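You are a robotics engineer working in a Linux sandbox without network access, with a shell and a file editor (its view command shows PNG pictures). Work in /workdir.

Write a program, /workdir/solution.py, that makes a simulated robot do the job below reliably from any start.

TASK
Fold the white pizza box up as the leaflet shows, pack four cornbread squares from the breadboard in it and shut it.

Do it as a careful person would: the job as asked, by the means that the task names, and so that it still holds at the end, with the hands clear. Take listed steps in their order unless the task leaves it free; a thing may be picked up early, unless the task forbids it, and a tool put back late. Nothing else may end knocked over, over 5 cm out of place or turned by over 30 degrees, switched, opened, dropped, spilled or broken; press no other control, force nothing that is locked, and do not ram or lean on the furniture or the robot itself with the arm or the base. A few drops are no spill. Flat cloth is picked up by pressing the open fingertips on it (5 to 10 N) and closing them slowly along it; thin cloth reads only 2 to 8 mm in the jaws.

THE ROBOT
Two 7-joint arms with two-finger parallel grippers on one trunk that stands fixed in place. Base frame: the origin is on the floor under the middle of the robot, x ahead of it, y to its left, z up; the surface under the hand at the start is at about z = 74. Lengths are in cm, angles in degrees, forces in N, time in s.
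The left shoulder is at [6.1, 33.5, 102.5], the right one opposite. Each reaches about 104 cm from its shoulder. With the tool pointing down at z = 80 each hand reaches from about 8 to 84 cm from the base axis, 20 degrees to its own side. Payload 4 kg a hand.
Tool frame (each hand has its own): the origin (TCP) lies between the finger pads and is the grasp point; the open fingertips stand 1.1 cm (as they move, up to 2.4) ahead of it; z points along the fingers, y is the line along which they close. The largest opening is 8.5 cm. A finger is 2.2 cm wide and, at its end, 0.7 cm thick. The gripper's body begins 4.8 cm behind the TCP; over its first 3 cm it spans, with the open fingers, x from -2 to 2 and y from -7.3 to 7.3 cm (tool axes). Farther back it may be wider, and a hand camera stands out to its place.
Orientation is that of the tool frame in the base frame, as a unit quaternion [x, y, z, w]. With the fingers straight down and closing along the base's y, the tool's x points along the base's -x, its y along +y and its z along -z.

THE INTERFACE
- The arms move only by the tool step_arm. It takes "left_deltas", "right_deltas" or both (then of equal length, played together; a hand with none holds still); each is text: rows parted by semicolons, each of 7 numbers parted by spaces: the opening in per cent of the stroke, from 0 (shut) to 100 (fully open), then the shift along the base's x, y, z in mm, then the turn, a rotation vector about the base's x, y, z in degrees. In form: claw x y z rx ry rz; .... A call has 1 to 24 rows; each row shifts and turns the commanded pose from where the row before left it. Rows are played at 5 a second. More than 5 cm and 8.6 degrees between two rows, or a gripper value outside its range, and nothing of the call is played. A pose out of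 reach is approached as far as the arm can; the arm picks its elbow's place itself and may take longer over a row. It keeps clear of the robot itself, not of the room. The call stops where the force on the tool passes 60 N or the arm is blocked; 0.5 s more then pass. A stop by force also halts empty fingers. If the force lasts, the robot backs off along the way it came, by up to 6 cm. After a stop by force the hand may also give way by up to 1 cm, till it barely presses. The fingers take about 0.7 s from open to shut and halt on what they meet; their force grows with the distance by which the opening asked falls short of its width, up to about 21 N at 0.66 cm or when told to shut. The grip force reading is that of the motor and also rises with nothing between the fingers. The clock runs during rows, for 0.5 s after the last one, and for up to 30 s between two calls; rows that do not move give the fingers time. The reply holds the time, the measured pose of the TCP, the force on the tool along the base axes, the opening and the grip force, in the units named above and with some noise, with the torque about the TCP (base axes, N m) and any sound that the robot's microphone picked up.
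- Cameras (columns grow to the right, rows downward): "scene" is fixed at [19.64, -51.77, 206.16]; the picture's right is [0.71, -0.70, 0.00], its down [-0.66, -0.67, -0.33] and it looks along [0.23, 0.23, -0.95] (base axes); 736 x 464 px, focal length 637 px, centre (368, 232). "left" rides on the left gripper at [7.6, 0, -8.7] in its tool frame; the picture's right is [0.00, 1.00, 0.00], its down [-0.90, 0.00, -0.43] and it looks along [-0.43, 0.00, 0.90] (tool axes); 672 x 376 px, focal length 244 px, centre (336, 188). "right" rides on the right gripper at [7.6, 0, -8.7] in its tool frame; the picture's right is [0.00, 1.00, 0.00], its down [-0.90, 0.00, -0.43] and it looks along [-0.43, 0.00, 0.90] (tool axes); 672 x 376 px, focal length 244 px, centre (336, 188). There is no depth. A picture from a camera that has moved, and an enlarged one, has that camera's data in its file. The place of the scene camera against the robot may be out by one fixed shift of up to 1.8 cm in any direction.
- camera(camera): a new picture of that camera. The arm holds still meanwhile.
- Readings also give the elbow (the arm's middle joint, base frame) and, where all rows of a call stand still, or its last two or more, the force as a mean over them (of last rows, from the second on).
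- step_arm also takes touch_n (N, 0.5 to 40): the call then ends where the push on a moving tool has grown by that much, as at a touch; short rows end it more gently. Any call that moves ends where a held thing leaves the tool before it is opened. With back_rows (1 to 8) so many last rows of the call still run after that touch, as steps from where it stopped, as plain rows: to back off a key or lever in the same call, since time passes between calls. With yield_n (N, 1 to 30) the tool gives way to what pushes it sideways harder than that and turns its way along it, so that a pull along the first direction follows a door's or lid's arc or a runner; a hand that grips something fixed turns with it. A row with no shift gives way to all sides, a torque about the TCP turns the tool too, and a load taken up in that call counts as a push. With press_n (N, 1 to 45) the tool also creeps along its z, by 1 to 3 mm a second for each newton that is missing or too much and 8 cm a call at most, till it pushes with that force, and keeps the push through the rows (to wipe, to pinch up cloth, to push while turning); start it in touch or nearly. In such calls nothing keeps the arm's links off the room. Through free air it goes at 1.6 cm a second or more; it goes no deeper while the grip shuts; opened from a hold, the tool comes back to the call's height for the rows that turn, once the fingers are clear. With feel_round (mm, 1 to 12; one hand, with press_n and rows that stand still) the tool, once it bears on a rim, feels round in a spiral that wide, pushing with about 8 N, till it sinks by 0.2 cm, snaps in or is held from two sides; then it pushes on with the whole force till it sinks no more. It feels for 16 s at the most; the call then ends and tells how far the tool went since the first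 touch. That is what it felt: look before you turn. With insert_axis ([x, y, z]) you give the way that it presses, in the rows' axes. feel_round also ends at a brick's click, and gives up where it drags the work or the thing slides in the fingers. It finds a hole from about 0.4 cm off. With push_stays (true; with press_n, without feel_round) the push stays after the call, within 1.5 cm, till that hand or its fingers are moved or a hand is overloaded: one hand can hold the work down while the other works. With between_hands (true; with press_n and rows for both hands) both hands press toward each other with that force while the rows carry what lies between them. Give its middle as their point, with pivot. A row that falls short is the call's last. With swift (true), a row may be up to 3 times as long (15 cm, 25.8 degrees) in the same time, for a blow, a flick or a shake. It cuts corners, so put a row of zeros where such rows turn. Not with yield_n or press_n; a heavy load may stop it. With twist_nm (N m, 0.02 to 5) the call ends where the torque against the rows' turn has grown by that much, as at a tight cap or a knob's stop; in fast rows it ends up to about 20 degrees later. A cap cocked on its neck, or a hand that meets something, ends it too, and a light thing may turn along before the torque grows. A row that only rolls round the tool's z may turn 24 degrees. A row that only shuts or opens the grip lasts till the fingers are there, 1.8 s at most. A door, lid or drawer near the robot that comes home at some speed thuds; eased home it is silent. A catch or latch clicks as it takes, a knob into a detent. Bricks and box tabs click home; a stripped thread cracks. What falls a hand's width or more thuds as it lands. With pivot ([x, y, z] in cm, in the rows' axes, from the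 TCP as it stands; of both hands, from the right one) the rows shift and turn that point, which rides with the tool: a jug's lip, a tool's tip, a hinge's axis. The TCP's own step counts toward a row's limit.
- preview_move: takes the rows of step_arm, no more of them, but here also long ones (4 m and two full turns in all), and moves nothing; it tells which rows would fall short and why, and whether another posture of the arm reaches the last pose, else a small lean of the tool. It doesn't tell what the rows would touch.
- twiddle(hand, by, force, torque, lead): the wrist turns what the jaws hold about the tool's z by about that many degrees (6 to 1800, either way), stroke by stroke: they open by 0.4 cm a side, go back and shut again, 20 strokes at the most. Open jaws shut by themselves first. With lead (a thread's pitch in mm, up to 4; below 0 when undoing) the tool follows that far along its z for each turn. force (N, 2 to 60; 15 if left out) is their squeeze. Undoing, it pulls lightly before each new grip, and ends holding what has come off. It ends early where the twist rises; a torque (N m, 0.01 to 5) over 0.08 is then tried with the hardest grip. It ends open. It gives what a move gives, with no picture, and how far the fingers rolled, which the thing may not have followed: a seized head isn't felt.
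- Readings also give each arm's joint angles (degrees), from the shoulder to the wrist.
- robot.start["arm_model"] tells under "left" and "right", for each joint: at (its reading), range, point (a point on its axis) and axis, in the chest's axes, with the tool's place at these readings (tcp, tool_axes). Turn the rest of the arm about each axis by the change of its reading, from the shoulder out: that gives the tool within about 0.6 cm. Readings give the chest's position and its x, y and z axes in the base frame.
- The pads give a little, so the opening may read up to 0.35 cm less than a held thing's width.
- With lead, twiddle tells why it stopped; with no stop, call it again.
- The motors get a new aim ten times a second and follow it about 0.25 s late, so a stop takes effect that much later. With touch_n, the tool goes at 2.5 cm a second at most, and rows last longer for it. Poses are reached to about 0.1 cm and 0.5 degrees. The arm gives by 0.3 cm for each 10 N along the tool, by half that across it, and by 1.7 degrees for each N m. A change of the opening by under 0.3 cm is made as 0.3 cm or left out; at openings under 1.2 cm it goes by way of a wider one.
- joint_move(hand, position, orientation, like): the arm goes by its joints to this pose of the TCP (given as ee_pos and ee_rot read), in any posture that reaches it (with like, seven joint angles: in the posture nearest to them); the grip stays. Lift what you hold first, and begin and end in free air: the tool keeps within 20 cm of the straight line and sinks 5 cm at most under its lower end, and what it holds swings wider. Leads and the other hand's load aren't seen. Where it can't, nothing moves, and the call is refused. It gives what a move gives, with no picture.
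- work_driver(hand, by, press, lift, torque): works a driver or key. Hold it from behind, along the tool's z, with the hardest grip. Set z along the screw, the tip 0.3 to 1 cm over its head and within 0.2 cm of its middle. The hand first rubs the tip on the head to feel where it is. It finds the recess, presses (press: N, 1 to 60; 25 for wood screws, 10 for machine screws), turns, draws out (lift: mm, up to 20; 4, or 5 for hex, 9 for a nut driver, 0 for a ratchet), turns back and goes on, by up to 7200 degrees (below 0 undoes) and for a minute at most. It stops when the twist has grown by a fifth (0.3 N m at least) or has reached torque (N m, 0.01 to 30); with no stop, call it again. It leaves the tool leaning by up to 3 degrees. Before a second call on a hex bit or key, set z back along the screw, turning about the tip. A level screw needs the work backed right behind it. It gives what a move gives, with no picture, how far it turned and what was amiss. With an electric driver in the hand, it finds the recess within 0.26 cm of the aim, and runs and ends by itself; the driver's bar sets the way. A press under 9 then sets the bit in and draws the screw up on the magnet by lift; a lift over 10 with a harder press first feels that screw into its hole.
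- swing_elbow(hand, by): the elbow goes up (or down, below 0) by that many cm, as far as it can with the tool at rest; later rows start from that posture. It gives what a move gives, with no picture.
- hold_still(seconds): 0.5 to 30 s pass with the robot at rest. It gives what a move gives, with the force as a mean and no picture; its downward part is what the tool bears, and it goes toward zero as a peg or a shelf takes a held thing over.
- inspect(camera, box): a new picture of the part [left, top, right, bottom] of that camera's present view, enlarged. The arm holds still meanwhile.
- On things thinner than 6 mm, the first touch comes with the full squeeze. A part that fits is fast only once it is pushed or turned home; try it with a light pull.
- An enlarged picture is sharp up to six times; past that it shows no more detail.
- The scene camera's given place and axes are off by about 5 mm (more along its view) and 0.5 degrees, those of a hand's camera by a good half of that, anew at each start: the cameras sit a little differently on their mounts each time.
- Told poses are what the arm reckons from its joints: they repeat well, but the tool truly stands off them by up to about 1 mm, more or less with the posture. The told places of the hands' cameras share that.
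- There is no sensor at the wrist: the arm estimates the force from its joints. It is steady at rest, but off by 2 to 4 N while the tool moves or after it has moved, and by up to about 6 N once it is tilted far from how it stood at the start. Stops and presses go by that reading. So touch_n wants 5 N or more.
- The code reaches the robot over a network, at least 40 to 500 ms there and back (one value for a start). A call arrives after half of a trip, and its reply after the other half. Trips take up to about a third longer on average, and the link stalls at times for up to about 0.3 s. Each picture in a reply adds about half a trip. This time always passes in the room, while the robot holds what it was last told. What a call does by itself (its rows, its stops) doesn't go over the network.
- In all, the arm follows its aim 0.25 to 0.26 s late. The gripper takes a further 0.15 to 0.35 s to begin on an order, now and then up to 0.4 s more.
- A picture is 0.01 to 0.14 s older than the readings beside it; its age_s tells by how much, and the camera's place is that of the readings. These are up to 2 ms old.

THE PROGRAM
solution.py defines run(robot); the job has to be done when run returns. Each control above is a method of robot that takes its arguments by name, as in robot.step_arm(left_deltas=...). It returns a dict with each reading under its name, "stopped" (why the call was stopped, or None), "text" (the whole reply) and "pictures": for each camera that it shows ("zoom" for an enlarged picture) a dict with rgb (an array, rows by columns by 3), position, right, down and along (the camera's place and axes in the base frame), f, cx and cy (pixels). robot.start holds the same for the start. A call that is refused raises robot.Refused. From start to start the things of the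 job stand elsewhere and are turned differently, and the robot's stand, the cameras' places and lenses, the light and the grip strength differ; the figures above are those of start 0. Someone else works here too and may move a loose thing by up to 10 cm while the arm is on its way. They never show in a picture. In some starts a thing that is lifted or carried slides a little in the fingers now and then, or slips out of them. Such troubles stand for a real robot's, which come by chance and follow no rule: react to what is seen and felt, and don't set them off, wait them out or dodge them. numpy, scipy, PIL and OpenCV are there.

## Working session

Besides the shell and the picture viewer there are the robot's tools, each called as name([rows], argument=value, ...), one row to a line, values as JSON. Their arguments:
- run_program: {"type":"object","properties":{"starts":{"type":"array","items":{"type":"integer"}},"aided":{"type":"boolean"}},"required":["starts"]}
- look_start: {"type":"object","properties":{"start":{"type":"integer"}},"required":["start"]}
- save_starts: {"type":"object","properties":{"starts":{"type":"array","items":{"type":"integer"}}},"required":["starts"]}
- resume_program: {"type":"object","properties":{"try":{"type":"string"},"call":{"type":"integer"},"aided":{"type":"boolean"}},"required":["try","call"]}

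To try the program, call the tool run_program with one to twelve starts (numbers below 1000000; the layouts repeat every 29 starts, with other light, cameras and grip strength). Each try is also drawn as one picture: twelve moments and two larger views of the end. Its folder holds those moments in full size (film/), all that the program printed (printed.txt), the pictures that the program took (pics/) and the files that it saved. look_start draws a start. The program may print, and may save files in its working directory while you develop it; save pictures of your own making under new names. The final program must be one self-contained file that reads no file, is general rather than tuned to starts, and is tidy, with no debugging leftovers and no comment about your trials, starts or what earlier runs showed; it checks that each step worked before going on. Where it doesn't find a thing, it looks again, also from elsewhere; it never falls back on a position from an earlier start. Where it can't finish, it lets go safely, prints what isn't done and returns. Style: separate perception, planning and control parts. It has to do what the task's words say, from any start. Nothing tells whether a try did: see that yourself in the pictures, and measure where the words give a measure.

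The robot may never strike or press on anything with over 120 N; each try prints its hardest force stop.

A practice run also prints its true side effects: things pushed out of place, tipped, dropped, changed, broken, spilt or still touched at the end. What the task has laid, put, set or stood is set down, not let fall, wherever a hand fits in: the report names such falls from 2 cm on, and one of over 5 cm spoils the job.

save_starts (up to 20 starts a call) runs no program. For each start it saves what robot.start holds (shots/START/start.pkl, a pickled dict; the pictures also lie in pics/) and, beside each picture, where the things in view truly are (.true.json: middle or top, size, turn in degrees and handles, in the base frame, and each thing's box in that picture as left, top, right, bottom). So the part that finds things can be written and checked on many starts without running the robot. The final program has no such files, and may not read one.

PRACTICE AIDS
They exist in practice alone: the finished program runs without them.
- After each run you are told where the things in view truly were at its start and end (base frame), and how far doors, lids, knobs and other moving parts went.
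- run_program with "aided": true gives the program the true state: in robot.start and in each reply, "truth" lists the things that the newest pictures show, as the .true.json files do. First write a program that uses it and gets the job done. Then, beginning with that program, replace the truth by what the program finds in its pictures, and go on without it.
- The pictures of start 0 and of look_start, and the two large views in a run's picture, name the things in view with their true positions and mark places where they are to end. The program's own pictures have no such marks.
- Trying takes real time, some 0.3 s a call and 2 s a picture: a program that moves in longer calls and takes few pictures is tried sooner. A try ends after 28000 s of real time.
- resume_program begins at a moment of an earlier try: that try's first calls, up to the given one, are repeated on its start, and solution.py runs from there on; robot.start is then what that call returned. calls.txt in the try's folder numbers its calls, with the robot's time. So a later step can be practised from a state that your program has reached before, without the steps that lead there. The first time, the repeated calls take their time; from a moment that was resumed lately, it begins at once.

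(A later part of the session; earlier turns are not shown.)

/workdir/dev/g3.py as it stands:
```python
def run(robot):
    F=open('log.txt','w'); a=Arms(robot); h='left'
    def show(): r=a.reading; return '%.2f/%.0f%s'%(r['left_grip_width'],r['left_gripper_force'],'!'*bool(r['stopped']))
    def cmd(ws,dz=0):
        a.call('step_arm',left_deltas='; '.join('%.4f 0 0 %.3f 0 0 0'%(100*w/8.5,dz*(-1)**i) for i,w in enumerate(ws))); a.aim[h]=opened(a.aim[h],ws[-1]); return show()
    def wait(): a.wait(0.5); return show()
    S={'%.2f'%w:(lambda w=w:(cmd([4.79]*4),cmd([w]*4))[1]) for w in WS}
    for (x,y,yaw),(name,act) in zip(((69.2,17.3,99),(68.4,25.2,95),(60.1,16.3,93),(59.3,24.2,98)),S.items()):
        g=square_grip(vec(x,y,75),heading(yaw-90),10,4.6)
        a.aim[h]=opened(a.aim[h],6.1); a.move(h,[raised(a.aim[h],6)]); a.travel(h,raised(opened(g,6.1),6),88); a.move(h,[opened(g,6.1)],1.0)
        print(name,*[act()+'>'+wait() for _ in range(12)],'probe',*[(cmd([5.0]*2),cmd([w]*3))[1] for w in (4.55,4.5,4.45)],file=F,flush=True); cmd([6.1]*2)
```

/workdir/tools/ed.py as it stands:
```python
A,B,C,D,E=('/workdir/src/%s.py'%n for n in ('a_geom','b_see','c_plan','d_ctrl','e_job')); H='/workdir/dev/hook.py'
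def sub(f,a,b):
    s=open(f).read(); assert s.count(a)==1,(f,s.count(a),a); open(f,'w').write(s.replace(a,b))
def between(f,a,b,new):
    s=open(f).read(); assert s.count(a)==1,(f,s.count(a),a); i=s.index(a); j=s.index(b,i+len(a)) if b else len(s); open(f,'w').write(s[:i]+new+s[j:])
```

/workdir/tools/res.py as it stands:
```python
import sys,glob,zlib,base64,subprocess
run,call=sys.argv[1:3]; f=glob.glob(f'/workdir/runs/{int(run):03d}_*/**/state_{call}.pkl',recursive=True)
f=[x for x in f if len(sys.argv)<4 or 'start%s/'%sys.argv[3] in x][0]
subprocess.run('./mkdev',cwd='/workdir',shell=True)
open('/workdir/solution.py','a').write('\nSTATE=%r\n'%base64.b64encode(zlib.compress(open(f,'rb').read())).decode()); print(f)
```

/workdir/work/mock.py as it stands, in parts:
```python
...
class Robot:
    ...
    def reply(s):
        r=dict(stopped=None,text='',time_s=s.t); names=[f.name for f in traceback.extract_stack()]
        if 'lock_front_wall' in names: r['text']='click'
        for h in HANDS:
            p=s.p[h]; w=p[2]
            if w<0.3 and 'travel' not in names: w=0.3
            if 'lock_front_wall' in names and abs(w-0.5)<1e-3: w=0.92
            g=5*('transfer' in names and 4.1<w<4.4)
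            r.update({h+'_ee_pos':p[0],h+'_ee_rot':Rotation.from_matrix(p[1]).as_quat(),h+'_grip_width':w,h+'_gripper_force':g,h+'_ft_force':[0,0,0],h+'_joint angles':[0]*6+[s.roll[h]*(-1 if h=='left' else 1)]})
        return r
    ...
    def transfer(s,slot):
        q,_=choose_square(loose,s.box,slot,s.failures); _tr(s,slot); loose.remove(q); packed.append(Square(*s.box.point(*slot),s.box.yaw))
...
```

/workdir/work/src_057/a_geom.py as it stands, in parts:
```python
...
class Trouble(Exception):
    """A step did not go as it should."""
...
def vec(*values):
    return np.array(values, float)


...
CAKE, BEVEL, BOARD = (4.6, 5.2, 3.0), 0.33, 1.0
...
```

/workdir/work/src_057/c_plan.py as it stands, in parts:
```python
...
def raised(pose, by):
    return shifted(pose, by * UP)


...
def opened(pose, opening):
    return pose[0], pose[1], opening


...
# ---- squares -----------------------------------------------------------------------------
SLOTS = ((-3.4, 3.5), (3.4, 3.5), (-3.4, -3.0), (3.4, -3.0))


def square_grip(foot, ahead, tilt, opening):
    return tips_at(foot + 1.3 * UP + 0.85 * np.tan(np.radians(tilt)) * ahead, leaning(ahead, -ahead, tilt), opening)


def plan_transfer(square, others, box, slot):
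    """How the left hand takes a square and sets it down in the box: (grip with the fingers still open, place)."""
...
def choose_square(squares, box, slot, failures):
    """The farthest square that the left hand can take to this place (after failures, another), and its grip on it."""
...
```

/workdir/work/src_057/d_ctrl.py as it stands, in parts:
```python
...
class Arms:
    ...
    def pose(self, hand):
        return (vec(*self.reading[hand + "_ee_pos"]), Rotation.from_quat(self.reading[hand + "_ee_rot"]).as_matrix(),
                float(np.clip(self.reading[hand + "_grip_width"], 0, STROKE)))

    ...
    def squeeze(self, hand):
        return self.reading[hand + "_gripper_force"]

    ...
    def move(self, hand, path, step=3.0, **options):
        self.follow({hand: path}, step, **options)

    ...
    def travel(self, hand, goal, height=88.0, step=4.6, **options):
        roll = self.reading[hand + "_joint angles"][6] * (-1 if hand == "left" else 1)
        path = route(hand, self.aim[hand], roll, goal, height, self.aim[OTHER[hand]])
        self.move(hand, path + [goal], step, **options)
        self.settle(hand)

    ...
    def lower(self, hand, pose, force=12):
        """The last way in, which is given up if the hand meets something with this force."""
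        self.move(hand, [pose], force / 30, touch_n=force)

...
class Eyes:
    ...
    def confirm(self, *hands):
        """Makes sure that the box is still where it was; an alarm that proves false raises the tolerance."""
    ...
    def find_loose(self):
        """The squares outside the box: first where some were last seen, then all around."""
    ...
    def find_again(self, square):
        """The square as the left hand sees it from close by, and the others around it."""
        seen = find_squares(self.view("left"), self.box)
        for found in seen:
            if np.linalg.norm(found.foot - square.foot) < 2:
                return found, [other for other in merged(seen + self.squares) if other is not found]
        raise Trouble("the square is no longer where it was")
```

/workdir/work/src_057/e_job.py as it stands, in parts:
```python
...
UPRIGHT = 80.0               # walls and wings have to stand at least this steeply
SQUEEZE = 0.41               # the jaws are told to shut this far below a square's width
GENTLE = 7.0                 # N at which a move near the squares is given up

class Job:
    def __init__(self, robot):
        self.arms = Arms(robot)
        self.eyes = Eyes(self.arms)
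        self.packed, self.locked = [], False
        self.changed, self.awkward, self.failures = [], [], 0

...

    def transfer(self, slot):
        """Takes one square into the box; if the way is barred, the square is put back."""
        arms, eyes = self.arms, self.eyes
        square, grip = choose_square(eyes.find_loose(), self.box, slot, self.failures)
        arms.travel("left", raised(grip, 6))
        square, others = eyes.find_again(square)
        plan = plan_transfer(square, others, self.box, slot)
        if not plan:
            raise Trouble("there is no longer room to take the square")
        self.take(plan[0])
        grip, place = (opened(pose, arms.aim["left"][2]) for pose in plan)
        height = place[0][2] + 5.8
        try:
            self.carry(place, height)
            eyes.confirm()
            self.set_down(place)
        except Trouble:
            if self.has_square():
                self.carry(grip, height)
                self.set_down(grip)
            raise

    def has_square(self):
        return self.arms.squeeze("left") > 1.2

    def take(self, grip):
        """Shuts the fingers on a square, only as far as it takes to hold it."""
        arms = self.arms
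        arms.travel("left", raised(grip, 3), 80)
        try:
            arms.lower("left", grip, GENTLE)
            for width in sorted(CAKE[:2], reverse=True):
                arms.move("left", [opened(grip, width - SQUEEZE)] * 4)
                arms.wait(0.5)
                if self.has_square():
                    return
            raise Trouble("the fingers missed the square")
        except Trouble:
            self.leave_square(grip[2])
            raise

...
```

resume_program(try="057_start66", call=357, aided=true)

```text
start 66: the program ran to its end; ended at 1206 s after 184 calls; force stops 0; side effects: none; picture: runs/058_start66/film.png
truly, at the start (base frame, cm): white pizza box middle [59.3, -11.8, 74.2], turned 160.0 degrees; cornbread square middle [69.2, 17.3, 76.5], turned -81.0 degrees; white pizza box inside top [59.3, -12.0, 74.3], turned 160.0 degrees; cornbread square middle [68.4, 25.2, 76.5], turned -85.0 degrees; cornbread square middle [60.1, 16.3, 76.5], turned -87.0 degrees; cornbread square middle [59.3, 24.2, 76.5], turned -82.0 degrees; white pizza box right side middle [48.9, -8.0, 74.2], turned to -0.0 degrees (shut 90.0, open 0.0); white pizza box right back ear middle [45.0, -18.9, 74.2], turned to -0.0 degrees (shut 90.0, open 0.0); white pizza box back wall middle [55.4, -22.8, 74.2], turned to -0.1 degrees (shut 90.0, open 0.0); white pizza box front wall middle [63.3, -0.9, 74.2], turned to -0.0 degrees (shut 90.0, open 0.0); white pizza box right front ear middle [52.9, 3.0, 74.2], turned to -0.0 degrees (shut 90.0, open 0.0); napkin middle [55.7, 42.2, 75.8], its own corners [[59.8, 44.4, 74.1], [65.3, 38.4, 74.1], [57.2, 33.3, 74.1], [44.6, 51.0, 74.1]], 29% lying open; white pizza box left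 side middle [69.8, -15.6, 74.2], turned to -0.0 degrees (shut 90.0, open 0.0); white pizza box left back ear middle [65.8, -26.5, 74.2], turned to -0.0 degrees (shut 90.0, open 0.0); white pizza box wall top middle [64.2, 1.7, 74.2], turned to -0.0 degrees (shut 90.0, open 0.0); white pizza box right lid wing middle [42.0, -30.1, 74.1], turned to 0.0 degrees (shut 90.0, open 0.0)
truly, at the end (base frame, cm): white pizza box middle [39.6, -4.1, 74.1], turned -150.0 degrees; cornbread square middle [67.2, 19.1, 77.3], turned 122.0 degrees; white pizza box inside top [39.6, -4.3, 74.3], turned -150.0 degrees; cornbread square middle [68.6, 25.2, 76.5], turned -85.0 degrees; cornbread square middle [60.3, 16.3, 76.5], turned -87.0 degrees; cornbread square middle [59.4, 24.1, 76.5], turned -82.0 degrees; breadboard middle [64.3, 20.8, 74.5], turned -84.0 degrees; napkin middle [55.7, 42.2, 75.8], its own corners [[59.8, 44.4, 74.1], [65.3, 38.4, 74.1], [57.2, 33.3, 74.1], [44.6, 51.0, 74.1]], 29% lying open; white pizza box left front ear middle [40.2, 6.4, 76.7], turned to 89.6 degrees (shut 90.0, open 0.0); white pizza box left side middle [47.1, 0.2, 76.6], turned to 88.9 degrees (shut 90.0, open 0.0); white pizza box lid flap middle [52.6, -27.1, 90.2], turned to 50.0 degrees (shut 90.0, open 0.0); white pizza box right lid wing middle [41.8, -24.4, 84.4], turned to 93.6 degrees (shut 90.0, open 0.0); white pizza box front wall middle [35.0, 3.9, 76.6], turned to 89.4 degrees (shut 90.0, open 0.0); white pizza box wall top middle [35.2, 3.6, 79.1], turned to 84.4 degrees (shut 90.0, open 0.0); white pizza box inner wall middle [35.4, 3.2, 76.7], turned to 94.7 degrees (shut 90.0, open 0.0); green t-shirt middle [57.2, -60.9, 77.0], its own corners (two of the hem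, then the upper outer ends) [[58.3, -64.1, 74.9], [59.0, -61.5, 74.1], [65.8, -55.1, 74.1], [47.2, -63.6, 74.2]], the middle of its top edge [55.5, -56.5, 74.2], 21% lying open
truly, parts that move: white pizza box right side turns from 90 (shut) to 0 (open) degrees: -0 at the start, -0 to 143.5 on the way, 89.4 at the end; white pizza box right back ear turns from 90 (shut) to 0 (open) degrees: -0 at the start, -20.4 to 142.4 on the way, 85.4 at the end; white pizza box back wall turns from 90 (shut) to 0 (open) degrees: -0.1 at the start, -0.4 to 90.5 on the way, 39.3 at the end; white pizza box front wall turns from 90 (shut) to 0 (open) degrees: -0 at the start, -0 to 90.6 on the way, 89.4 at the end; white pizza box right front ear turns from 90 (shut) to 0 (open) degrees: -0 at the start, -20.4 to 141.6 on the way, 89.6 at the end; white pizza box left side turns from 90 (shut) to 0 (open) degrees: -0 at the start, -0 to 141.8 on the way, 88.9 at the end; white pizza box left back ear turns from 90 (shut) to 0 (open) degrees: -0 at the start, -15.8 to 141.6 on the way, 84.8 at the end; white pizza box wall top turns from 90 (shut) to 0 (open) degrees: -0 at the start, -0 to 86.1 on the way, 84.4 at the end
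```

```bash
cd /workdir; cat runs/058_start66/log.txt
```

```text
4.15 4.36/4>4.36/4 4.39/1>4.39/1 4.36/0>4.36/1 4.36/1>4.36/1 4.46/0>4.46/1 4.39/1>4.39/1 4.36/1>4.36/1 4.19/0>4.19/0 4.19/1>4.19/1 4.19/0>4.19/0 4.19/0>4.19/0 4.19/0>4.19/0 probe 4.59/0 4.49/0 4.49/0
4.11 4.36/12>4.36/12 4.36/12>4.36/12 4.36/12>4.36/12 4.36/12>4.36/12 4.36/12>4.36/11 4.36/11>4.36/12 4.36/12>4.36/12 4.36/11>4.36/12 4.36/12>4.36/12 4.36/12>4.36/12 4.36/11>4.36/12 4.36/12>4.36/11 probe 4.59/0 4.52/1 4.52/3
4.07 4.32/10>4.32/11 4.32/12>4.32/12 4.32/12>4.32/12 4.32/12>4.32/12 4.32/12>4.32/12 4.32/11>4.32/12 4.32/12>4.32/11 4.32/12>4.32/11 4.32/11>4.32/12 4.32/12>4.32/12 4.32/12>4.32/12 4.32/11>4.32/12 probe 4.55/0 4.52/2 4.52/1
4.00 4.29/15>4.29/15 4.29/12>4.29/12 4.29/11>4.29/12 4.22/16>4.22/15 4.29/12>4.29/13 4.29/14>4.29/14 4.29/12>4.29/12 4.29/13>4.29/14 4.29/12>4.29/14 4.22/15>4.22/16 4.29/12>4.29/12 4.29/12>4.29/13 probe 4.59/0 4.52/1 4.49/2
```

```bash
cd /workdir && python3 - <<'E'
import sys; sys.path.insert(0,'tools')
from ed import *
s=open(E).read()
a=s.index("    def transfer(self, slot):"); b=s.index("def run(robot):")
s=s[:a]+'''    def transfer(self, slot):
        """Takes one square into the box; if the way is barred, the square is put back."""
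        arms, eyes = self.arms, self.eyes
        square, grip = choose_square(eyes.find_loose(), self.box, slot, self.failures)
        self.bite = bite_for(arms.squeeze("left"))
        arms.travel("left", raised(grip, 6))
        square, others = eyes.find_again(square)
        plan = plan_transfer(square, others, self.box, slot)
        if not plan:
            raise Trouble("there is no longer room to take the square")
        grip, place = plan
        height = place[0][2] + 5.8
        self.take(grip)
        try:
            self.carry(place, height)
            eyes.confirm()
            self.set_down(place)
        except Trouble:
            if self.hold_square():
                self.carry(grip, height)
                self.set_down(grip)
            raise

    def hold_square(self):
        """Whether the left fingers have a square; till they feel one, they shut to the next width that it may have."""
        arms = self.arms
        for opening in CAKE_WIDTHS - self.bite:
            if arms.squeeze("left") < HELD and opening < arms.aim["left"][2] - 0.3:
                arms.move("left", [opened(arms.aim["left"], opening)] * 4)
                arms.wait(0.5)
        return arms.squeeze("left") >= HELD

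    def take(self, grip):
        self.arms.travel("left", raised(grip, 3), 80)
        try:
            self.arms.lower("left", grip, GENTLE)
            if not self.hold_square():
                raise Trouble("the fingers missed the square")
        except Trouble:
            self.leave_square(grip[2])
            raise

    def carry(self, goal, height):
        arms, here = self.arms, self.arms.aim["left"]
        arms.move("left", [raised(here, height - here[0][2])], 1.5)
        if self.hold_square():
            arms.travel("left", opened(raised(goal, height - goal[0][2]), arms.aim["left"][2]), height, 2.5)
        if not self.hold_square():
            raise Trouble("the square slipped out")

    def set_down(self, place):
        """A touch shortly above the place means that the square has slid down in the fingers and already stands."""
        arms = self.arms
        try:
            arms.lower("left", opened(place, arms.aim["left"][2]), GENTLE)
        except Trouble:
            if arms.pose("left")[0][2] > place[0][2] + 1.8:
                raise
        self.leave_square(arms.aim["left"][2] + self.bite + 0.6)

    def leave_square(self, opening):
        self.arms.move("left", [opened(self.arms.aim["left"], opening)] * 3)
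        self.arms.move("left", [raised(self.arms.aim["left"], 6)], 1.5)


'''+s[b:]
s=s.replace("SQUEEZE = 0.41               # the jaws are told to shut this far below a square's width\n","HELD = 2.5                   # N of grip that show a square between the fingers\n")
s=s.replace("self.packed, self.locked = [], False","self.packed, self.locked, self.bite = [], False, 0.0")
open(E,'w').write(s)
sub(C,'''SLOTS = ((-3.4, 3.5), (3.4, 3.5), (-3.4, -3.0), (3.4, -3.0))
''','''SLOTS = ((-3.4, 3.5), (3.4, 3.5), (-3.4, -3.0), (3.4, -3.0))
CAKE_WIDTHS = vec(CAKE[1], CAKE[0], CAKE[0] - 0.35)      # the long way, the short way, and dented


def bite_for(strength):
    """How far below a square's width jaws of this strength are told to shut; with less they chatter and dent it."""
    return float(np.interp(strength, [12, 34], [0.42, 0.5]))
''')
sub('/workdir/work/mock.py',"4.1<w<4.4","4.0<w<4.4")
E
grep -n -B4 "no longer where" runs/057_start5[6]/log.txt runs/057_start63/log.txt | sed 's/ J\[[^]]*\]//; s/ [a-z]*=-\?[0-9]*//g' | cut -c1-330; python3 tools/res.py 57 354 66
```

```text
runs/057_start56/log.txt-435-   squares [(64.0, 10.2, 75.0, 108), (66.2, 2.6, 75.0, 104), (72.8, 12.8, 75.0, 105), (74.9, 5.2, 75.0, 109)] true [(66.2, 2.7, 76.5, 103), (72.9, 12.9, 76.5, 105), (75.1, 5.2, 76.5, 109), (64.1, 10.4, 76.5, 108)]
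runs/057_start56/log.txt-436-#356 transfer/travel L e(0,0,0) F(1,-1,1) w6.12/0 | (45.9 -19.5 180) SQ[(72.1,5.3,76.5,108,0)]
runs/057_start56/log.txt-437-#357 pic left transfer/find_again
runs/057_start56/log.txt-438-   squares [(72.0, 5.1, 75.0, 108), (72.8, 12.8, 75.0, 106)] true [(66.2, 2.7, 76.5, 103), (72.9, 12.9, 76.5, 105), (72.1, 5.3, 76.5, 108), (64.1, 10.4, 76.5, 108)]
runs/057_start56/log.txt:439:#357 Trying again, because the square is no longer where it was.
--
runs/057_start63/log.txt-526-   squares [(58.4, 7.3, 75.0, 88)] true [(49.2, -17.2, 75.8, 15), (42.7, -18.9, 75.8, 15), (47.6, -10.9, 75.8, 15), (58.3, 7.1, 76.5, 88)]
runs/057_start63/log.txt-527-#429 transfer/travel L e(0,0,0) F(0,0,-2) w6.16/0 | (44.8 -14.8 194) SQ[(60.4,1.8,76.5,88,0)]
runs/057_start63/log.txt-528-#430 pic left transfer/find_again
runs/057_start63/log.txt-529-   squares [(60.5, 1.8, 75.0, 88)] true [(49.2, -17.2, 75.8, 15), (42.7, -18.9, 75.8, 15), (47.6, -10.9, 75.8, 15), (60.5, 1.6, 76.5, 88)]
runs/057_start63/log.txt:530:#430 Trying again, because the square is no longer where it was.
/workdir/runs/057_start66/state_354.pkl
```

resume_program(try="057_start66", call=357, aided=true)

```text
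start 66: the program ran to its end; ended at 1189 s after 144 calls; force stops 0; side effects: none; picture: runs/059_start66/film.png
truly, at the start (base frame, cm): white pizza box middle [59.3, -11.8, 74.2], turned 160.0 degrees; cornbread square middle [69.2, 17.3, 76.5], turned -81.0 degrees; white pizza box inside top [59.3, -12.0, 74.3], turned 160.0 degrees; cornbread square middle [68.4, 25.2, 76.5], turned -85.0 degrees; cornbread square middle [60.1, 16.3, 76.5], turned -87.0 degrees; cornbread square middle [59.3, 24.2, 76.5], turned -82.0 degrees; white pizza box right side middle [48.9, -8.0, 74.2], turned to -0.0 degrees (shut 90.0, open 0.0); white pizza box right back ear middle [45.0, -18.9, 74.2], turned to -0.0 degrees (shut 90.0, open 0.0); white pizza box back wall middle [55.4, -22.8, 74.2], turned to -0.1 degrees (shut 90.0, open 0.0); white pizza box front wall middle [63.3, -0.9, 74.2], turned to -0.0 degrees (shut 90.0, open 0.0); white pizza box right front ear middle [52.9, 3.0, 74.2], turned to -0.0 degrees (shut 90.0, open 0.0); napkin middle [55.7, 42.2, 75.8], its own corners [[59.8, 44.4, 74.1], [65.3, 38.4, 74.1], [57.2, 33.3, 74.1], [44.6, 51.0, 74.1]], 29% lying open; white pizza box left side middle [69.8, -15.6, 74.2], turned to -0.0 degrees (shut 90.0, open 0.0); white pizza box left back ear middle [65.8, -26.5, 74.2], turned to -0.0 degrees (shut 90.0, open 0.0); white pizza box wall top middle [64.2, 1.7, 74.2], turned to -0.0 degrees (shut 90.0, open 0.0); white pizza box right lid wing middle [42.0, -30.1, 74.1], turned to 0.0 degrees (shut 90.0, open 0.0)
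truly, at the end (base frame, cm): white pizza box middle [39.5, -4.0, 74.1], turned -150.0 degrees; cornbread square middle [37.9, -8.5, 75.8], turned -151.0 degrees; white pizza box inside top [39.5, -4.1, 74.3], turned -150.0 degrees; cornbread square middle [43.8, -5.2, 75.8], turned -60.0 degrees; cornbread square middle [40.6, 0.3, 75.8], turned -151.0 degrees; cornbread square middle [34.7, -2.9, 75.8], turned -150.0 degrees; white pizza box wall top middle [35.1, 3.7, 79.1], turned to 84.4 degrees (shut 90.0, open 0.0); white pizza box front wall middle [34.9, 4.0, 76.6], turned to 89.4 degrees (shut 90.0, open 0.0); white pizza box inner wall middle [35.3, 3.4, 76.7], turned to 94.8 degrees (shut 90.0, open 0.0); white pizza box lid flap middle [35.5, 3.0, 76.8], turned to 86.5 degrees (shut 90.0, open 0.0); green t-shirt middle [57.2, -60.9, 77.0], its own corners (two of the hem, then the upper outer ends) [[58.3, -64.1, 74.9], [59.0, -61.5, 74.1], [65.8, -55.1, 74.1], [47.2, -63.6, 74.2]], the middle of its top edge [55.5, -56.5, 74.2], 21% lying open; white pizza box left side middle [47.0, 0.3, 76.6], turned to 89.3 degrees (shut 90.0, open 0.0); white pizza box left lid wing middle [46.7, -0.3, 77.0], turned to 92.6 degrees (shut 90.0, open 0.0); white pizza box lid middle [39.8, -4.6, 78.9], turned to 93.2 degrees (shut 90.0, open 0.0); napkin middle [55.7, 42.2, 75.8], its own corners [[59.8, 44.4, 74.1], [65.3, 38.4, 74.1], [57.2, 33.3, 74.1], [44.6, 51.0, 74.1]], 29% lying open; breadboard middle [64.3, 20.8, 74.5], turned -84.0 degrees
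truly, parts that move: white pizza box right side turns from 90 (shut) to 0 (open) degrees: -0 at the start, -0 to 89.4 on the way, 89.4 at the end; white pizza box right back ear turns from 90 (shut) to 0 (open) degrees: -0 at the start, -0 to 90 on the way, 89.4 at the end; white pizza box back wall turns from 90 (shut) to 0 (open) degrees: -0.1 at the start, -0.1 to 90.5 on the way, 87.5 at the end; white pizza box front wall turns from 90 (shut) to 0 (open) degrees: -0 at the start, -0 to 89.5 on the way, 89.4 at the end; white pizza box right front ear turns from 90 (shut) to 0 (open) degrees: -0 at the start, -0 to -0 on the way, -0 at the end; white pizza box left side turns from 90 (shut) to 0 (open) degrees: -0 at the start, -0 to 89.3 on the way, 89.3 at the end; white pizza box left back ear turns from 90 (shut) to 0 (open) degrees: -0 at the start, -0 to 90 on the way, 89.5 at the end; white pizza box wall top turns from 90 (shut) to 0 (open) degrees: -0 at the start, -0 to 84.4 on the way, 84.4 at the end
Trying again, because a move was cut short (stopped in row 10 (left hand): the force on the tool changed by as much as was asked; the commanded pose now lies on the row's line, as far along as the tool got).
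END t=1189 calls=144 real=409
```

```bash
cd /workdir; ls work/*.png | head -50; ls runs/001*/pics runs/002*/pics | head -30; grep -h "transfer/take" runs/059_start66/log.txt | grep -o "w[0-9.]*/[0-9]*" | tr '\n' ' '
```

```text
work/a.png
work/b.png
work/scenes0.png
work/scenes1.png
work/scenes2.pngls: cannot access 'runs/001*/pics': No such file or directory
ls: cannot access 'runs/002*/pics': No such file or directory
```

View /workdir/runs/059_start66/film.png

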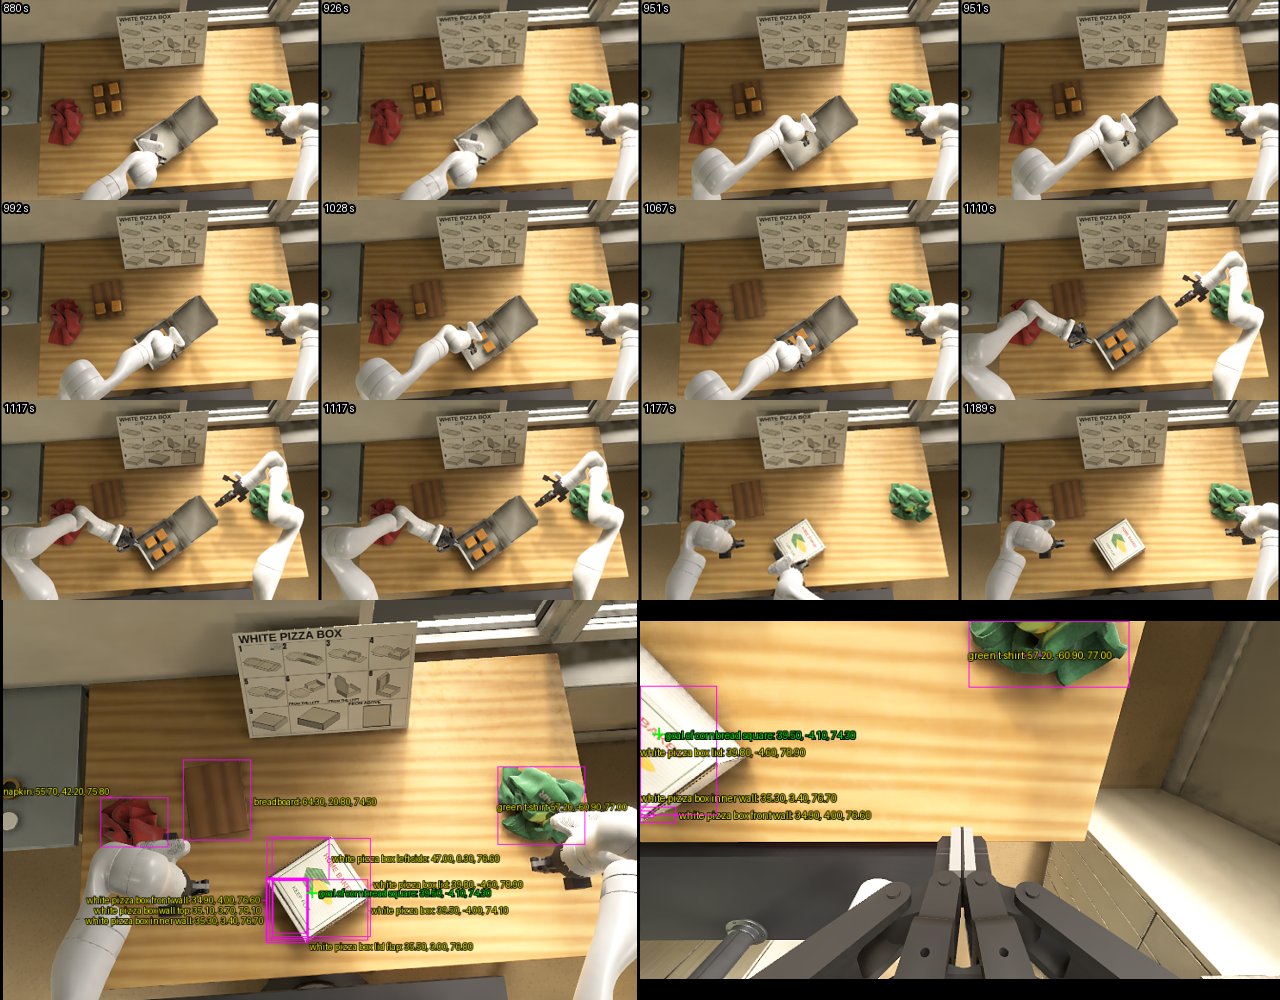

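```bash
cd /workdir && ./mkdev && cp -r src work/src_060 && python3 -c "import ast;ast.parse(open('solution.py').read())"
```

```text
(no output)
```

run_program(starts=[68,69,70,71,72,73,74,75,76,77,78,79], aided=true)

```text
start 68: the program ran to its end; ended at 1114 s after 477 calls; force stops 0; side effects: none; picture: runs/060_start68/film.png
truly, at the start (base frame, cm): white pizza box middle [55.1, -26.9, 74.2], turned 165.0 degrees; cornbread square middle [68.4, 12.2, 76.5], turned -57.0 degrees; white pizza box inside top [55.1, -27.1, 74.3], turned 165.0 degrees; cornbread square middle [65.1, 0.4, 76.5], turned -59.0 degrees; cornbread square middle [72.8, 5.5, 76.5], turned -53.0 degrees; cornbread square middle [60.7, 7.1, 76.5], turned -54.0 degrees; white pizza box right side middle [44.4, -24.1, 74.2], turned to -0.0 degrees (shut 90.0, open 0.0); white pizza box right back ear middle [41.4, -35.3, 74.2], turned to -0.0 degrees (shut 90.0, open 0.0); white pizza box back wall middle [52.2, -38.2, 74.2], turned to -0.1 degrees (shut 90.0, open 0.0); white pizza box right front ear middle [47.4, -12.7, 74.2], turned to -0.0 degrees (shut 90.0, open 0.0); white pizza box front wall middle [58.1, -15.7, 74.2], turned to -0.0 degrees (shut 90.0, open 0.0); white pizza box wall top middle [58.8, -13.0, 74.2], turned to -0.0 degrees (shut 90.0, open 0.0); white pizza box left side middle [65.9, -29.8, 74.2], turned to -0.0 degrees (shut 90.0, open 0.0); white pizza box inner wall middle [59.5, -10.3, 74.2], turned to 0.0 degrees (shut 90.0, open 0.0); white pizza box left back ear middle [62.9, -40.9, 74.2], turned to -0.0 degrees (shut 90.0, open 0.0); white pizza box right lid wing middle [39.4, -46.6, 74.1], turned to 0.0 degrees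 (shut 90.0, open 0.0)
truly, at the end (base frame, cm): white pizza box middle [48.3, -14.7, 74.1], turned -180.0 degrees; cornbread square middle [51.9, -18.0, 75.8], turned -180.0 degrees; white pizza box inside top [48.3, -14.9, 74.3], turned -180.0 degrees; cornbread square middle [45.1, -18.0, 75.8], turned -180.0 degrees; cornbread square middle [51.8, -11.4, 75.8], turned -179.0 degrees; cornbread square middle [44.9, -11.5, 75.8], turned -180.0 degrees; napkin middle [60.7, 27.2, 75.8], its own corners [[64.8, 29.4, 74.1], [70.3, 23.4, 74.1], [62.2, 18.4, 74.1], [49.6, 36.0, 74.1]], 29% lying open; white pizza box right back ear middle [42.4, -23.6, 76.6], turned to 89.4 degrees (shut 90.0, open 0.0); white pizza box wall top middle [48.3, -5.9, 79.1], turned to 84.6 degrees (shut 90.0, open 0.0); white pizza box back wall middle [48.3, -24.0, 76.6], turned to 87.5 degrees (shut 90.0, open 0.0); white pizza box front wall middle [48.3, -5.5, 76.6], turned to 89.4 degrees (shut 90.0, open 0.0); white pizza box inner wall middle [48.3, -6.2, 76.7], turned to 94.5 degrees (shut 90.0, open 0.0); white pizza box lid flap middle [48.3, -6.7, 76.8], turned to 86.3 degrees (shut 90.0, open 0.0); white pizza box left back ear middle [54.2, -23.5, 76.6], turned to 89.5 degrees (shut 90.0, open 0.0); breadboard middle [66.8, 6.3, 74.5], turned -56.0 degrees; white pizza box lid middle [48.3, -15.4, 78.9], turned to 93.4 degrees (shut 90.0, open 0.0)
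truly, parts that move: white pizza box right side turns from 90 (shut) to 0 (open) degrees: -0 at the start, -0 to 144.4 on the way, 89.6 at the end; white pizza box right back ear turns from 90 (shut) to 0 (open) degrees: -0 at the start, -23 to 143.1 on the way, 89.4 at the end; white pizza box back wall turns from 90 (shut) to 0 (open) degrees: -0.1 at the start, -0.2 to 90.5 on the way, 87.5 at the end; white pizza box right front ear turns from 90 (shut) to 0 (open) degrees: -0 at the start, -23 to 141.7 on the way, 89.6 at the end; white pizza box front wall turns from 90 (shut) to 0 (open) degrees: -0 at the start, -0 to 90.6 on the way, 89.4 at the end; white pizza box wall top turns from 90 (shut) to 0 (open) degrees: -0 at the start, -0 to 86.3 on the way, 84.6 at the end; white pizza box left side turns from 90 (shut) to 0 (open) degrees: -0 at the start, -0 to 142.3 on the way, 89.4 at the end; white pizza box inner wall turns from 90 (shut) to 0 (open) degrees: 0 at the start, 0 to 123 on the way, 94.5 at the end
END t=1114 calls=477 real=1617

start 69: the program ran to its end; ended at 1073 s after 491 calls; force stops 0; side effects: none; picture: runs/060_start69/film.png
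truly, at the start (base frame, cm): white pizza box middle [67.9, -14.2, 74.1], turned 155.0 degrees; cornbread square middle [55.5, 6.5, 76.5], turned -73.0 degrees; white pizza box inside top [67.9, -14.4, 74.3], turned 155.0 degrees; cornbread square middle [64.2, 9.6, 76.5], turned -67.0 degrees; cornbread square middle [52.8, 14.0, 76.5], turned -68.0 degrees; cornbread square middle [61.5, 17.2, 76.5], turned -71.0 degrees; napkin middle [60.7, 32.2, 75.8], its own corners [[64.8, 34.4, 74.1], [70.3, 28.4, 74.1], [62.2, 23.4, 74.1], [49.6, 41.0, 74.1]], 29% lying open; breadboard middle [58.5, 11.8, 74.5], turned -70.0 degrees; white pizza box right back ear middle [52.9, -19.9, 74.1], turned to 0.0 degrees (shut 90.0, open 0.0); white pizza box right side middle [57.9, -9.4, 74.1], turned to 0.0 degrees (shut 90.0, open 0.0); white pizza box right lid wing middle [48.9, -30.7, 74.1], turned to 0.0 degrees (shut 90.0, open 0.0); white pizza box right front ear middle [63.0, 1.2, 74.1], turned to -0.0 degrees (shut 90.0, open 0.0); white pizza box back wall middle [62.9, -24.7, 74.1], turned to -0.0 degrees (shut 90.0, open 0.0); white pizza box lid middle [58.2, -34.7, 74.1], turned to 0.0 degrees (shut 90.0, open 0.0); white pizza box inner wall middle [75.3, 1.3, 74.1], turned to -0.0 degrees (shut 90.0, open 0.0); white pizza box wall top middle [74.1, -1.2, 74.1], turned to -0.0 degrees (shut 90.0, open 0.0)
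truly, at the end (base frame, cm): white pizza box middle [43.5, -10.2, 74.1], turned -160.0 degrees; cornbread square middle [47.8, -12.2, 75.8], turned -160.0 degrees; white pizza box inside top [43.6, -10.4, 74.3], turned -160.0 degrees; cornbread square middle [41.5, -14.4, 75.8], turned -160.0 degrees; cornbread square middle [45.7, -6.0, 75.8], turned -160.0 degrees; cornbread square middle [39.2, -8.3, 75.8], turned -160.0 degrees; white pizza box wall top middle [40.5, -1.9, 79.1], turned to 86.2 degrees (shut 90.0, open 0.0); white pizza box front wall middle [40.4, -1.6, 76.6], turned to 89.4 degrees (shut 90.0, open 0.0); white pizza box inner wall middle [40.6, -2.3, 76.7], turned to 93.0 degrees (shut 90.0, open 0.0); breadboard middle [58.5, 11.8, 74.5], turned -70.0 degrees; napkin middle [60.7, 32.2, 75.8], its own corners [[64.8, 34.4, 74.1], [70.3, 28.4, 74.1], [62.2, 23.4, 74.1], [49.6, 41.0, 74.1]], 29% lying open; white pizza box right back ear middle [41.0, -20.6, 76.6], turned to 89.4 degrees (shut 90.0, open 0.0); green t-shirt middle [62.2, -70.9, 77.0], its own corners (two of the hem, then the upper outer ends) [[63.3, -74.1, 74.9], [64.0, -71.5, 74.1], [70.8, -65.1, 74.1], [52.2, -73.6, 74.2]], the middle of its top edge [60.5, -66.5, 74.2], 21% lying open; white pizza box lid middle [43.8, -10.9, 78.9], turned to 93.4 degrees (shut 90.0, open 0.0); white pizza box back wall middle [46.7, -18.9, 76.6], turned to 87.5 degrees (shut 90.0, open 0.0); white pizza box left side middle [51.7, -7.2, 76.6], turned to 89.4 degrees (shut 90.0, open 0.0)
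truly, parts that move: white pizza box right back ear turns from 90 (shut) to 0 (open) degrees: 0 at the start, -24.9 to 141.9 on the way, 89.4 at the end; white pizza box right side turns from 90 (shut) to 0 (open) degrees: 0 at the start, 0 to 145.1 on the way, 89.4 at the end; white pizza box right lid wing turns from 90 (shut) to 0 (open) degrees: 0 at the start, 0 to 159.1 on the way, 93.2 at the end; white pizza box right front ear turns from 90 (shut) to 0 (open) degrees: -0 at the start, -10.5 to 141.7 on the way, 89.6 at the end; white pizza box back wall turns from 90 (shut) to 0 (open) degrees: -0 at the start, -0.3 to 90.5 on the way, 87.5 at the end; white pizza box lid turns from 90 (shut) to 0 (open) degrees: 0 at the start, -0.2 to 93.4 on the way, 93.4 at the end; white pizza box inner wall turns from 90 (shut) to 0 (open) degrees: -0 at the start, -0 to 122.9 on the way, 93 at the end; white pizza box wall top turns from 90 (shut) to 0 (open) degrees: -0 at the start, -0 to 87.8 on the way, 86.2 at the end
END t=1073 calls=491 real=1584

start 70: the program ran to its end; ended at 1136 s after 481 calls; force stops 0; side effects: none; picture: runs/060_start70/film.png
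truly, at the start (base frame, cm): white pizza box middle [66.0, -15.7, 74.2], turned 177.0 degrees; cornbread square middle [71.2, 22.1, 76.5], turned -13.0 degrees; white pizza box inside top [66.0, -15.9, 74.3], turned 177.0 degrees; cornbread square middle [63.5, 24.3, 76.5], turned -17.0 degrees; cornbread square middle [68.7, 13.3, 76.5], turned -19.0 degrees; cornbread square middle [61.0, 15.5, 76.5], turned -14.0 degrees; white pizza box right back ear middle [54.3, -26.7, 74.2], turned to -0.0 degrees (shut 90.0, open 0.0); white pizza box right side middle [54.9, -15.1, 74.2], turned to -0.0 degrees (shut 90.0, open 0.0); white pizza box right lid wing middle [54.7, -38.2, 74.1], turned to 0.0 degrees (shut 90.0, open 0.0); white pizza box back wall middle [65.4, -27.3, 74.2], turned to -0.1 degrees (shut 90.0, open 0.0); white pizza box right front ear middle [55.5, -3.4, 74.2], turned to -0.0 degrees (shut 90.0, open 0.0); napkin middle [55.7, 42.2, 75.8], its own corners [[59.8, 44.4, 74.1], [65.3, 38.4, 74.1], [57.2, 33.4, 74.1], [44.6, 51.0, 74.1]], 29% lying open; white pizza box lid middle [64.8, -38.4, 74.1], turned to 0.1 degrees (shut 90.0, open 0.0); white pizza box front wall middle [66.6, -4.1, 74.2], turned to -0.0 degrees (shut 90.0, open 0.0); breadboard middle [66.1, 18.8, 74.5], turned -16.0 degrees; white pizza box wall top middle [66.7, -1.3, 74.2], turned to -0.0 degrees (shut 90.0, open 0.0)
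truly, at the end (base frame, cm): white pizza box middle [39.3, -4.0, 74.1], turned -151.0 degrees; cornbread square middle [44.0, -5.5, 75.8], turned -151.0 degrees; white pizza box inside top [39.4, -4.1, 74.3], turned -151.0 degrees; cornbread square middle [37.8, -8.7, 75.8], turned -150.0 degrees; cornbread square middle [40.7, 0.3, 75.8], turned -150.0 degrees; cornbread square middle [34.7, -3.2, 75.8], turned 30.0 degrees; white pizza box wall top middle [35.0, 3.7, 79.1], turned to 84.7 degrees (shut 90.0, open 0.0); white pizza box front wall middle [34.8, 4.0, 76.6], turned to 89.4 degrees (shut 90.0, open 0.0); white pizza box inner wall middle [35.2, 3.4, 76.7], turned to 94.4 degrees (shut 90.0, open 0.0); green t-shirt middle [57.2, -60.9, 77.0], its own corners (two of the hem, then the upper outer ends) [[58.3, -64.1, 74.9], [59.0, -61.5, 74.1], [65.8, -55.1, 74.1], [47.2, -63.6, 74.2]], the middle of its top edge [55.5, -56.5, 74.2], 21% lying open; white pizza box left side middle [46.9, 0.3, 76.6], turned to 89.4 degrees (shut 90.0, open 0.0); white pizza box left lid wing middle [46.6, -0.4, 77.0], turned to 93.6 degrees (shut 90.0, open 0.0); white pizza box lid middle [39.7, -4.6, 78.9], turned to 93.3 degrees (shut 90.0, open 0.0); napkin middle [55.7, 42.2, 75.8], its own corners [[59.8, 44.4, 74.1], [65.3, 38.4, 74.1], [57.2, 33.4, 74.1], [44.6, 51.0, 74.1]], 29% lying open; breadboard middle [66.1, 18.8, 74.5], turned -16.0 degrees; white pizza box right lid wing middle [32.5, -8.3, 77.0], turned to 94.0 degrees (shut 90.0, open 0.0)
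truly, parts that move: white pizza box right back ear turns from 90 (shut) to 0 (open) degrees: -0 at the start, -23.1 to 142.5 on the way, 89.4 at the end; white pizza box right side turns from 90 (shut) to 0 (open) degrees: -0 at the start, -0 to 144.5 on the way, 89.4 at the end; white pizza box right lid wing turns from 90 (shut) to 0 (open) degrees: 0 at the start, 0 to 159.8 on the way, 94 at the end; white pizza box back wall turns from 90 (shut) to 0 (open) degrees: -0.1 at the start, -0.6 to 90.5 on the way, 87.5 at the end; white pizza box right front ear turns from 90 (shut) to 0 (open) degrees: -0 at the start, -23.1 to 142.1 on the way, 89.6 at the end; white pizza box lid turns from 90 (shut) to 0 (open) degrees: 0.1 at the start, -0.3 to 93.3 on the way, 93.3 at the end; white pizza box front wall turns from 90 (shut) to 0 (open) degrees: -0 at the start, -0 to 90.6 on the way, 89.4 at the end; white pizza box wall top turns from 90 (shut) to 0 (open) degrees: -0 at the start, -0 to 86.4 on the way, 84.7 at the end
END t=1136 calls=481 real=1750

start 71: the program ran to its end; ended at 1187 s after 479 calls; force stops 0; side effects: none; picture: runs/060_start71/film.png
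truly, at the start (base frame, cm): white pizza box middle [52.2, -25.3, 74.1], turned 166.0 degrees; cornbread square middle [57.9, 11.4, 76.5], turned 178.0 degrees; white pizza box inside top [52.2, -25.4, 74.3], turned 166.0 degrees; cornbread square middle [58.1, 2.2, 76.5], turned -176.0 degrees; cornbread square middle [66.1, 2.4, 76.5], turned -180.0 degrees; cornbread square middle [65.9, 11.6, 76.5], turned -177.0 degrees; napkin middle [55.7, 27.2, 75.8], its own corners [[59.8, 29.4, 74.1], [65.3, 23.4, 74.1], [57.2, 18.4, 74.1], [44.6, 36.0, 74.1]], 29% lying open; white pizza box right side middle [41.4, -22.6, 74.1], turned to 0.0 degrees (shut 90.0, open 0.0); white pizza box back wall middle [49.4, -36.6, 74.1], turned to -0.0 degrees (shut 90.0, open 0.0); white pizza box right back ear middle [38.7, -33.9, 74.1], turned to 0.0 degrees (shut 90.0, open 0.0); breadboard middle [62.0, 6.9, 74.5], turned -179.0 degrees; white pizza box left side middle [63.0, -27.9, 74.1], turned to 0.0 degrees (shut 90.0, open 0.0); white pizza box front wall middle [55.0, -14.0, 74.1], turned to -0.0 degrees (shut 90.0, open 0.0); white pizza box right front ear middle [44.2, -11.2, 74.1], turned to -0.0 degrees (shut 90.0, open 0.0); white pizza box left back ear middle [60.2, -39.2, 74.1], turned to 0.0 degrees (shut 90.0, open 0.0); white pizza box lid middle [46.8, -47.4, 74.1], turned to 0.0 degrees (shut 90.0, open 0.0)
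truly, at the end (base frame, cm): white pizza box middle [45.8, -13.2, 74.1], turned -171.0 degrees; cornbread square middle [49.6, -16.2, 75.8], turned -171.0 degrees; white pizza box inside top [45.8, -13.4, 74.3], turned -171.0 degrees; cornbread square middle [42.9, -17.4, 75.8], turned -171.0 degrees; cornbread square middle [48.6, -9.8, 75.8], turned -171.0 degrees; cornbread square middle [41.8, -11.0, 75.8], turned -171.0 degrees; napkin middle [55.7, 27.2, 75.8], its own corners [[59.8, 29.4, 74.1], [65.3, 23.4, 74.1], [57.2, 18.4, 74.1], [44.6, 36.0, 74.1]], 29% lying open; white pizza box wall top middle [44.3, -4.5, 79.1], turned to 84.4 degrees (shut 90.0, open 0.0); white pizza box front wall middle [44.3, -4.2, 76.6], turned to 89.4 degrees (shut 90.0, open 0.0); white pizza box right back ear middle [41.4, -22.9, 76.6], turned to 89.4 degrees (shut 90.0, open 0.0); white pizza box right front ear middle [38.7, -5.4, 76.6], turned to 89.6 degrees (shut 90.0, open 0.0); white pizza box inner wall middle [44.4, -4.9, 76.7], turned to 94.7 degrees (shut 90.0, open 0.0); white pizza box lid flap middle [44.5, -5.3, 76.7], turned to 86.2 degrees (shut 90.0, open 0.0); white pizza box back wall middle [47.3, -22.4, 76.6], turned to 87.5 degrees (shut 90.0, open 0.0); breadboard middle [62.0, 6.9, 74.5], turned -179.0 degrees; green t-shirt middle [57.2, -75.9, 77.0], its own corners (two of the hem, then the upper outer ends) [[58.3, -79.1, 74.9], [59.0, -76.5, 74.1], [65.8, -70.1, 74.1], [47.2, -78.6, 74.2]], the middle of its top edge [55.5, -71.5, 74.2], 21% lying open
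truly, parts that move: white pizza box right side turns from 90 (shut) to 0 (open) degrees: 0 at the start, 0 to 145.3 on the way, 89.4 at the end; white pizza box back wall turns from 90 (shut) to 0 (open) degrees: -0 at the start, -0.5 to 90.5 on the way, 87.5 at the end; white pizza box right back ear turns from 90 (shut) to 0 (open) degrees: 0 at the start, -25.3 to 142.4 on the way, 89.4 at the end; white pizza box left side turns from 90 (shut) to 0 (open) degrees: 0 at the start, 0 to 142.7 on the way, 89.4 at the end; white pizza box front wall turns from 90 (shut) to 0 (open) degrees: -0 at the start, -0 to 90.6 on the way, 89.4 at the end; white pizza box right front ear turns from 90 (shut) to 0 (open) degrees: -0 at the start, -25.3 to 142.3 on the way, 89.6 at the end; white pizza box left back ear turns from 90 (shut) to 0 (open) degrees: 0 at the start, -18.2 to 142.6 on the way, 89.5 at the end; white pizza box lid turns from 90 (shut) to 0 (open) degrees: 0 at the start, -0.2 to 93.5 on the way, 93.5 at the end
END t=1187 calls=479 real=1685

start 72: the program ran to its end; ended at 1078 s after 480 calls; force stops 0; side effects: none; picture: runs/060_start72/film.png
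truly, at the start (base frame, cm): white pizza box middle [64.4, -17.7, 74.2], turned 113.0 degrees; cornbread square middle [61.9, 20.2, 76.5], turned 164.0 degrees; white pizza box inside top [64.2, -17.8, 74.3], turned 113.0 degrees; cornbread square middle [59.9, 11.2, 76.5], turned 170.0 degrees; cornbread square middle [67.7, 9.5, 76.5], turned 166.0 degrees; cornbread square middle [69.7, 18.5, 76.5], turned 169.0 degrees; white pizza box back wall middle [53.7, -22.3, 74.2], turned to -0.1 degrees (shut 90.0, open 0.0); white pizza box lid middle [43.5, -26.7, 74.1], turned to 0.1 degrees (shut 90.0, open 0.0); white pizza box right lid wing middle [39.2, -17.6, 74.1], turned to 0.0 degrees (shut 90.0, open 0.0); white pizza box right back ear middle [49.4, -12.1, 74.2], turned to -0.0 degrees (shut 90.0, open 0.0); white pizza box left lid wing middle [47.2, -36.1, 74.1], turned to 0.0 degrees (shut 90.0, open 0.0); white pizza box left back ear middle [58.2, -32.5, 74.2], turned to -0.0 degrees (shut 90.0, open 0.0); white pizza box lid flap middle [33.8, -30.9, 74.2], turned to 0.0 degrees (shut 90.0, open 0.0); white pizza box right side middle [60.0, -7.5, 74.2], turned to -0.0 degrees (shut 90.0, open 0.0); white pizza box left side middle [68.8, -27.9, 74.2], turned to -0.0 degrees (shut 90.0, open 0.0); breadboard middle [64.8, 14.8, 74.5], turned 167.0 degrees
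truly, at the end (base frame, cm): white pizza box middle [47.5, -17.0, 74.1], turned -180.0 degrees; cornbread square middle [50.8, -20.2, 75.8], turned -180.0 degrees; white pizza box inside top [47.5, -17.2, 74.3], turned -180.0 degrees; cornbread square middle [43.9, -20.3, 75.8], turned -180.0 degrees; cornbread square middle [50.7, -13.7, 75.8], turned 180.0 degrees; cornbread square middle [44.0, -13.6, 75.8], turned 0.0 degrees; white pizza box right back ear middle [41.6, -25.8, 76.6], turned to 89.4 degrees (shut 90.0, open 0.0); white pizza box back wall middle [47.5, -26.3, 76.6], turned to 87.5 degrees (shut 90.0, open 0.0); white pizza box left back ear middle [53.4, -25.8, 76.6], turned to 89.5 degrees (shut 90.0, open 0.0); white pizza box wall top middle [47.5, -8.1, 79.1], turned to 84.6 degrees (shut 90.0, open 0.0); breadboard middle [64.8, 14.8, 74.5], turned 167.0 degrees; green t-shirt middle [67.2, -60.9, 77.0], its own corners (two of the hem, then the upper outer ends) [[68.3, -64.1, 74.9], [69.0, -61.5, 74.1], [75.8, -55.1, 74.1], [57.2, -63.6, 74.2]], the middle of its top edge [65.5, -56.5, 74.2], 21% lying open; white pizza box front wall middle [47.5, -7.8, 76.6], turned to 89.4 degrees (shut 90.0, open 0.0); white pizza box inner wall middle [47.5, -8.5, 76.7], turned to 94.5 degrees (shut 90.0, open 0.0); white pizza box lid middle [47.5, -17.7, 78.9], turned to 93.4 degrees (shut 90.0, open 0.0); white pizza box lid flap middle [47.5, -9.0, 76.8], turned to 86.3 degrees (shut 90.0, open 0.0)
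truly, parts that move: white pizza box back wall turns from 90 (shut) to 0 (open) degrees: -0.1 at the start, -0.8 to 90.5 on the way, 87.5 at the end; white pizza box lid turns from 90 (shut) to 0 (open) degrees: 0.1 at the start, -0.2 to 93.4 on the way, 93.4 at the end; white pizza box right lid wing turns from 90 (shut) to 0 (open) degrees: 0 at the start, 0 to 158.2 on the way, 92.9 at the end; white pizza box right back ear turns from 90 (shut) to 0 (open) degrees: -0 at the start, -27.9 to 142.8 on the way, 89.4 at the end; white pizza box left lid wing turns from 90 (shut) to 0 (open) degrees: 0 at the start, 0 to 158.3 on the way, 92.8 at the end; white pizza box left back ear turns from 90 (shut) to 0 (open) degrees: -0 at the start, -15 to 141.7 on the way, 89.5 at the end; white pizza box lid flap turns from 90 (shut) to 0 (open) degrees: 0 at the start, 0 to 109.3 on the way, 86.3 at the end; white pizza box right side turns from 90 (shut) to 0 (open) degrees: -0 at the start, -0 to 146.5 on the way, 89.4 at the end
END t=1078 calls=480 real=1565

start 73: the program ran to its end; ended at 1186 s after 522 calls; force stops 0; side effects: none; picture: runs/060_start73/film.png
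truly, at the start (base frame, cm): white pizza box middle [60.5, -30.0, 74.2], turned 147.0 degrees; cornbread square middle [62.3, 11.8, 76.5], turned -81.0 degrees; white pizza box inside top [60.4, -30.1, 74.3], turned 147.0 degrees; cornbread square middle [54.6, 2.4, 76.5], turned -83.0 degrees; cornbread square middle [63.6, 3.9, 76.5], turned -77.0 degrees; cornbread square middle [53.2, 10.2, 76.5], turned -78.0 degrees; white pizza box right back ear middle [44.9, -33.7, 74.2], turned to -0.0 degrees (shut 90.0, open 0.0); white pizza box right side middle [51.2, -24.0, 74.2], turned to -0.0 degrees (shut 90.0, open 0.0); white pizza box back wall middle [54.3, -39.7, 74.2], turned to -0.1 degrees (shut 90.0, open 0.0); napkin middle [55.7, 27.2, 75.8], its own corners [[59.8, 29.4, 74.1], [65.3, 23.4, 74.1], [57.2, 18.4, 74.1], [44.6, 36.0, 74.1]], 29% lying open; white pizza box right lid wing middle [39.6, -43.9, 74.1], turned to 0.0 degrees (shut 90.0, open 0.0); white pizza box right front ear middle [57.5, -14.1, 74.2], turned to -0.0 degrees (shut 90.0, open 0.0); breadboard middle [58.4, 7.1, 74.5], turned -80.0 degrees; white pizza box lid middle [48.3, -49.1, 74.1], turned to 0.1 degrees (shut 90.0, open 0.0); white pizza box front wall middle [66.8, -20.2, 74.2], turned to -0.0 degrees (shut 90.0, open 0.0); white pizza box wall top middle [68.3, -17.8, 74.2], turned to -0.0 degrees (shut 90.0, open 0.0)
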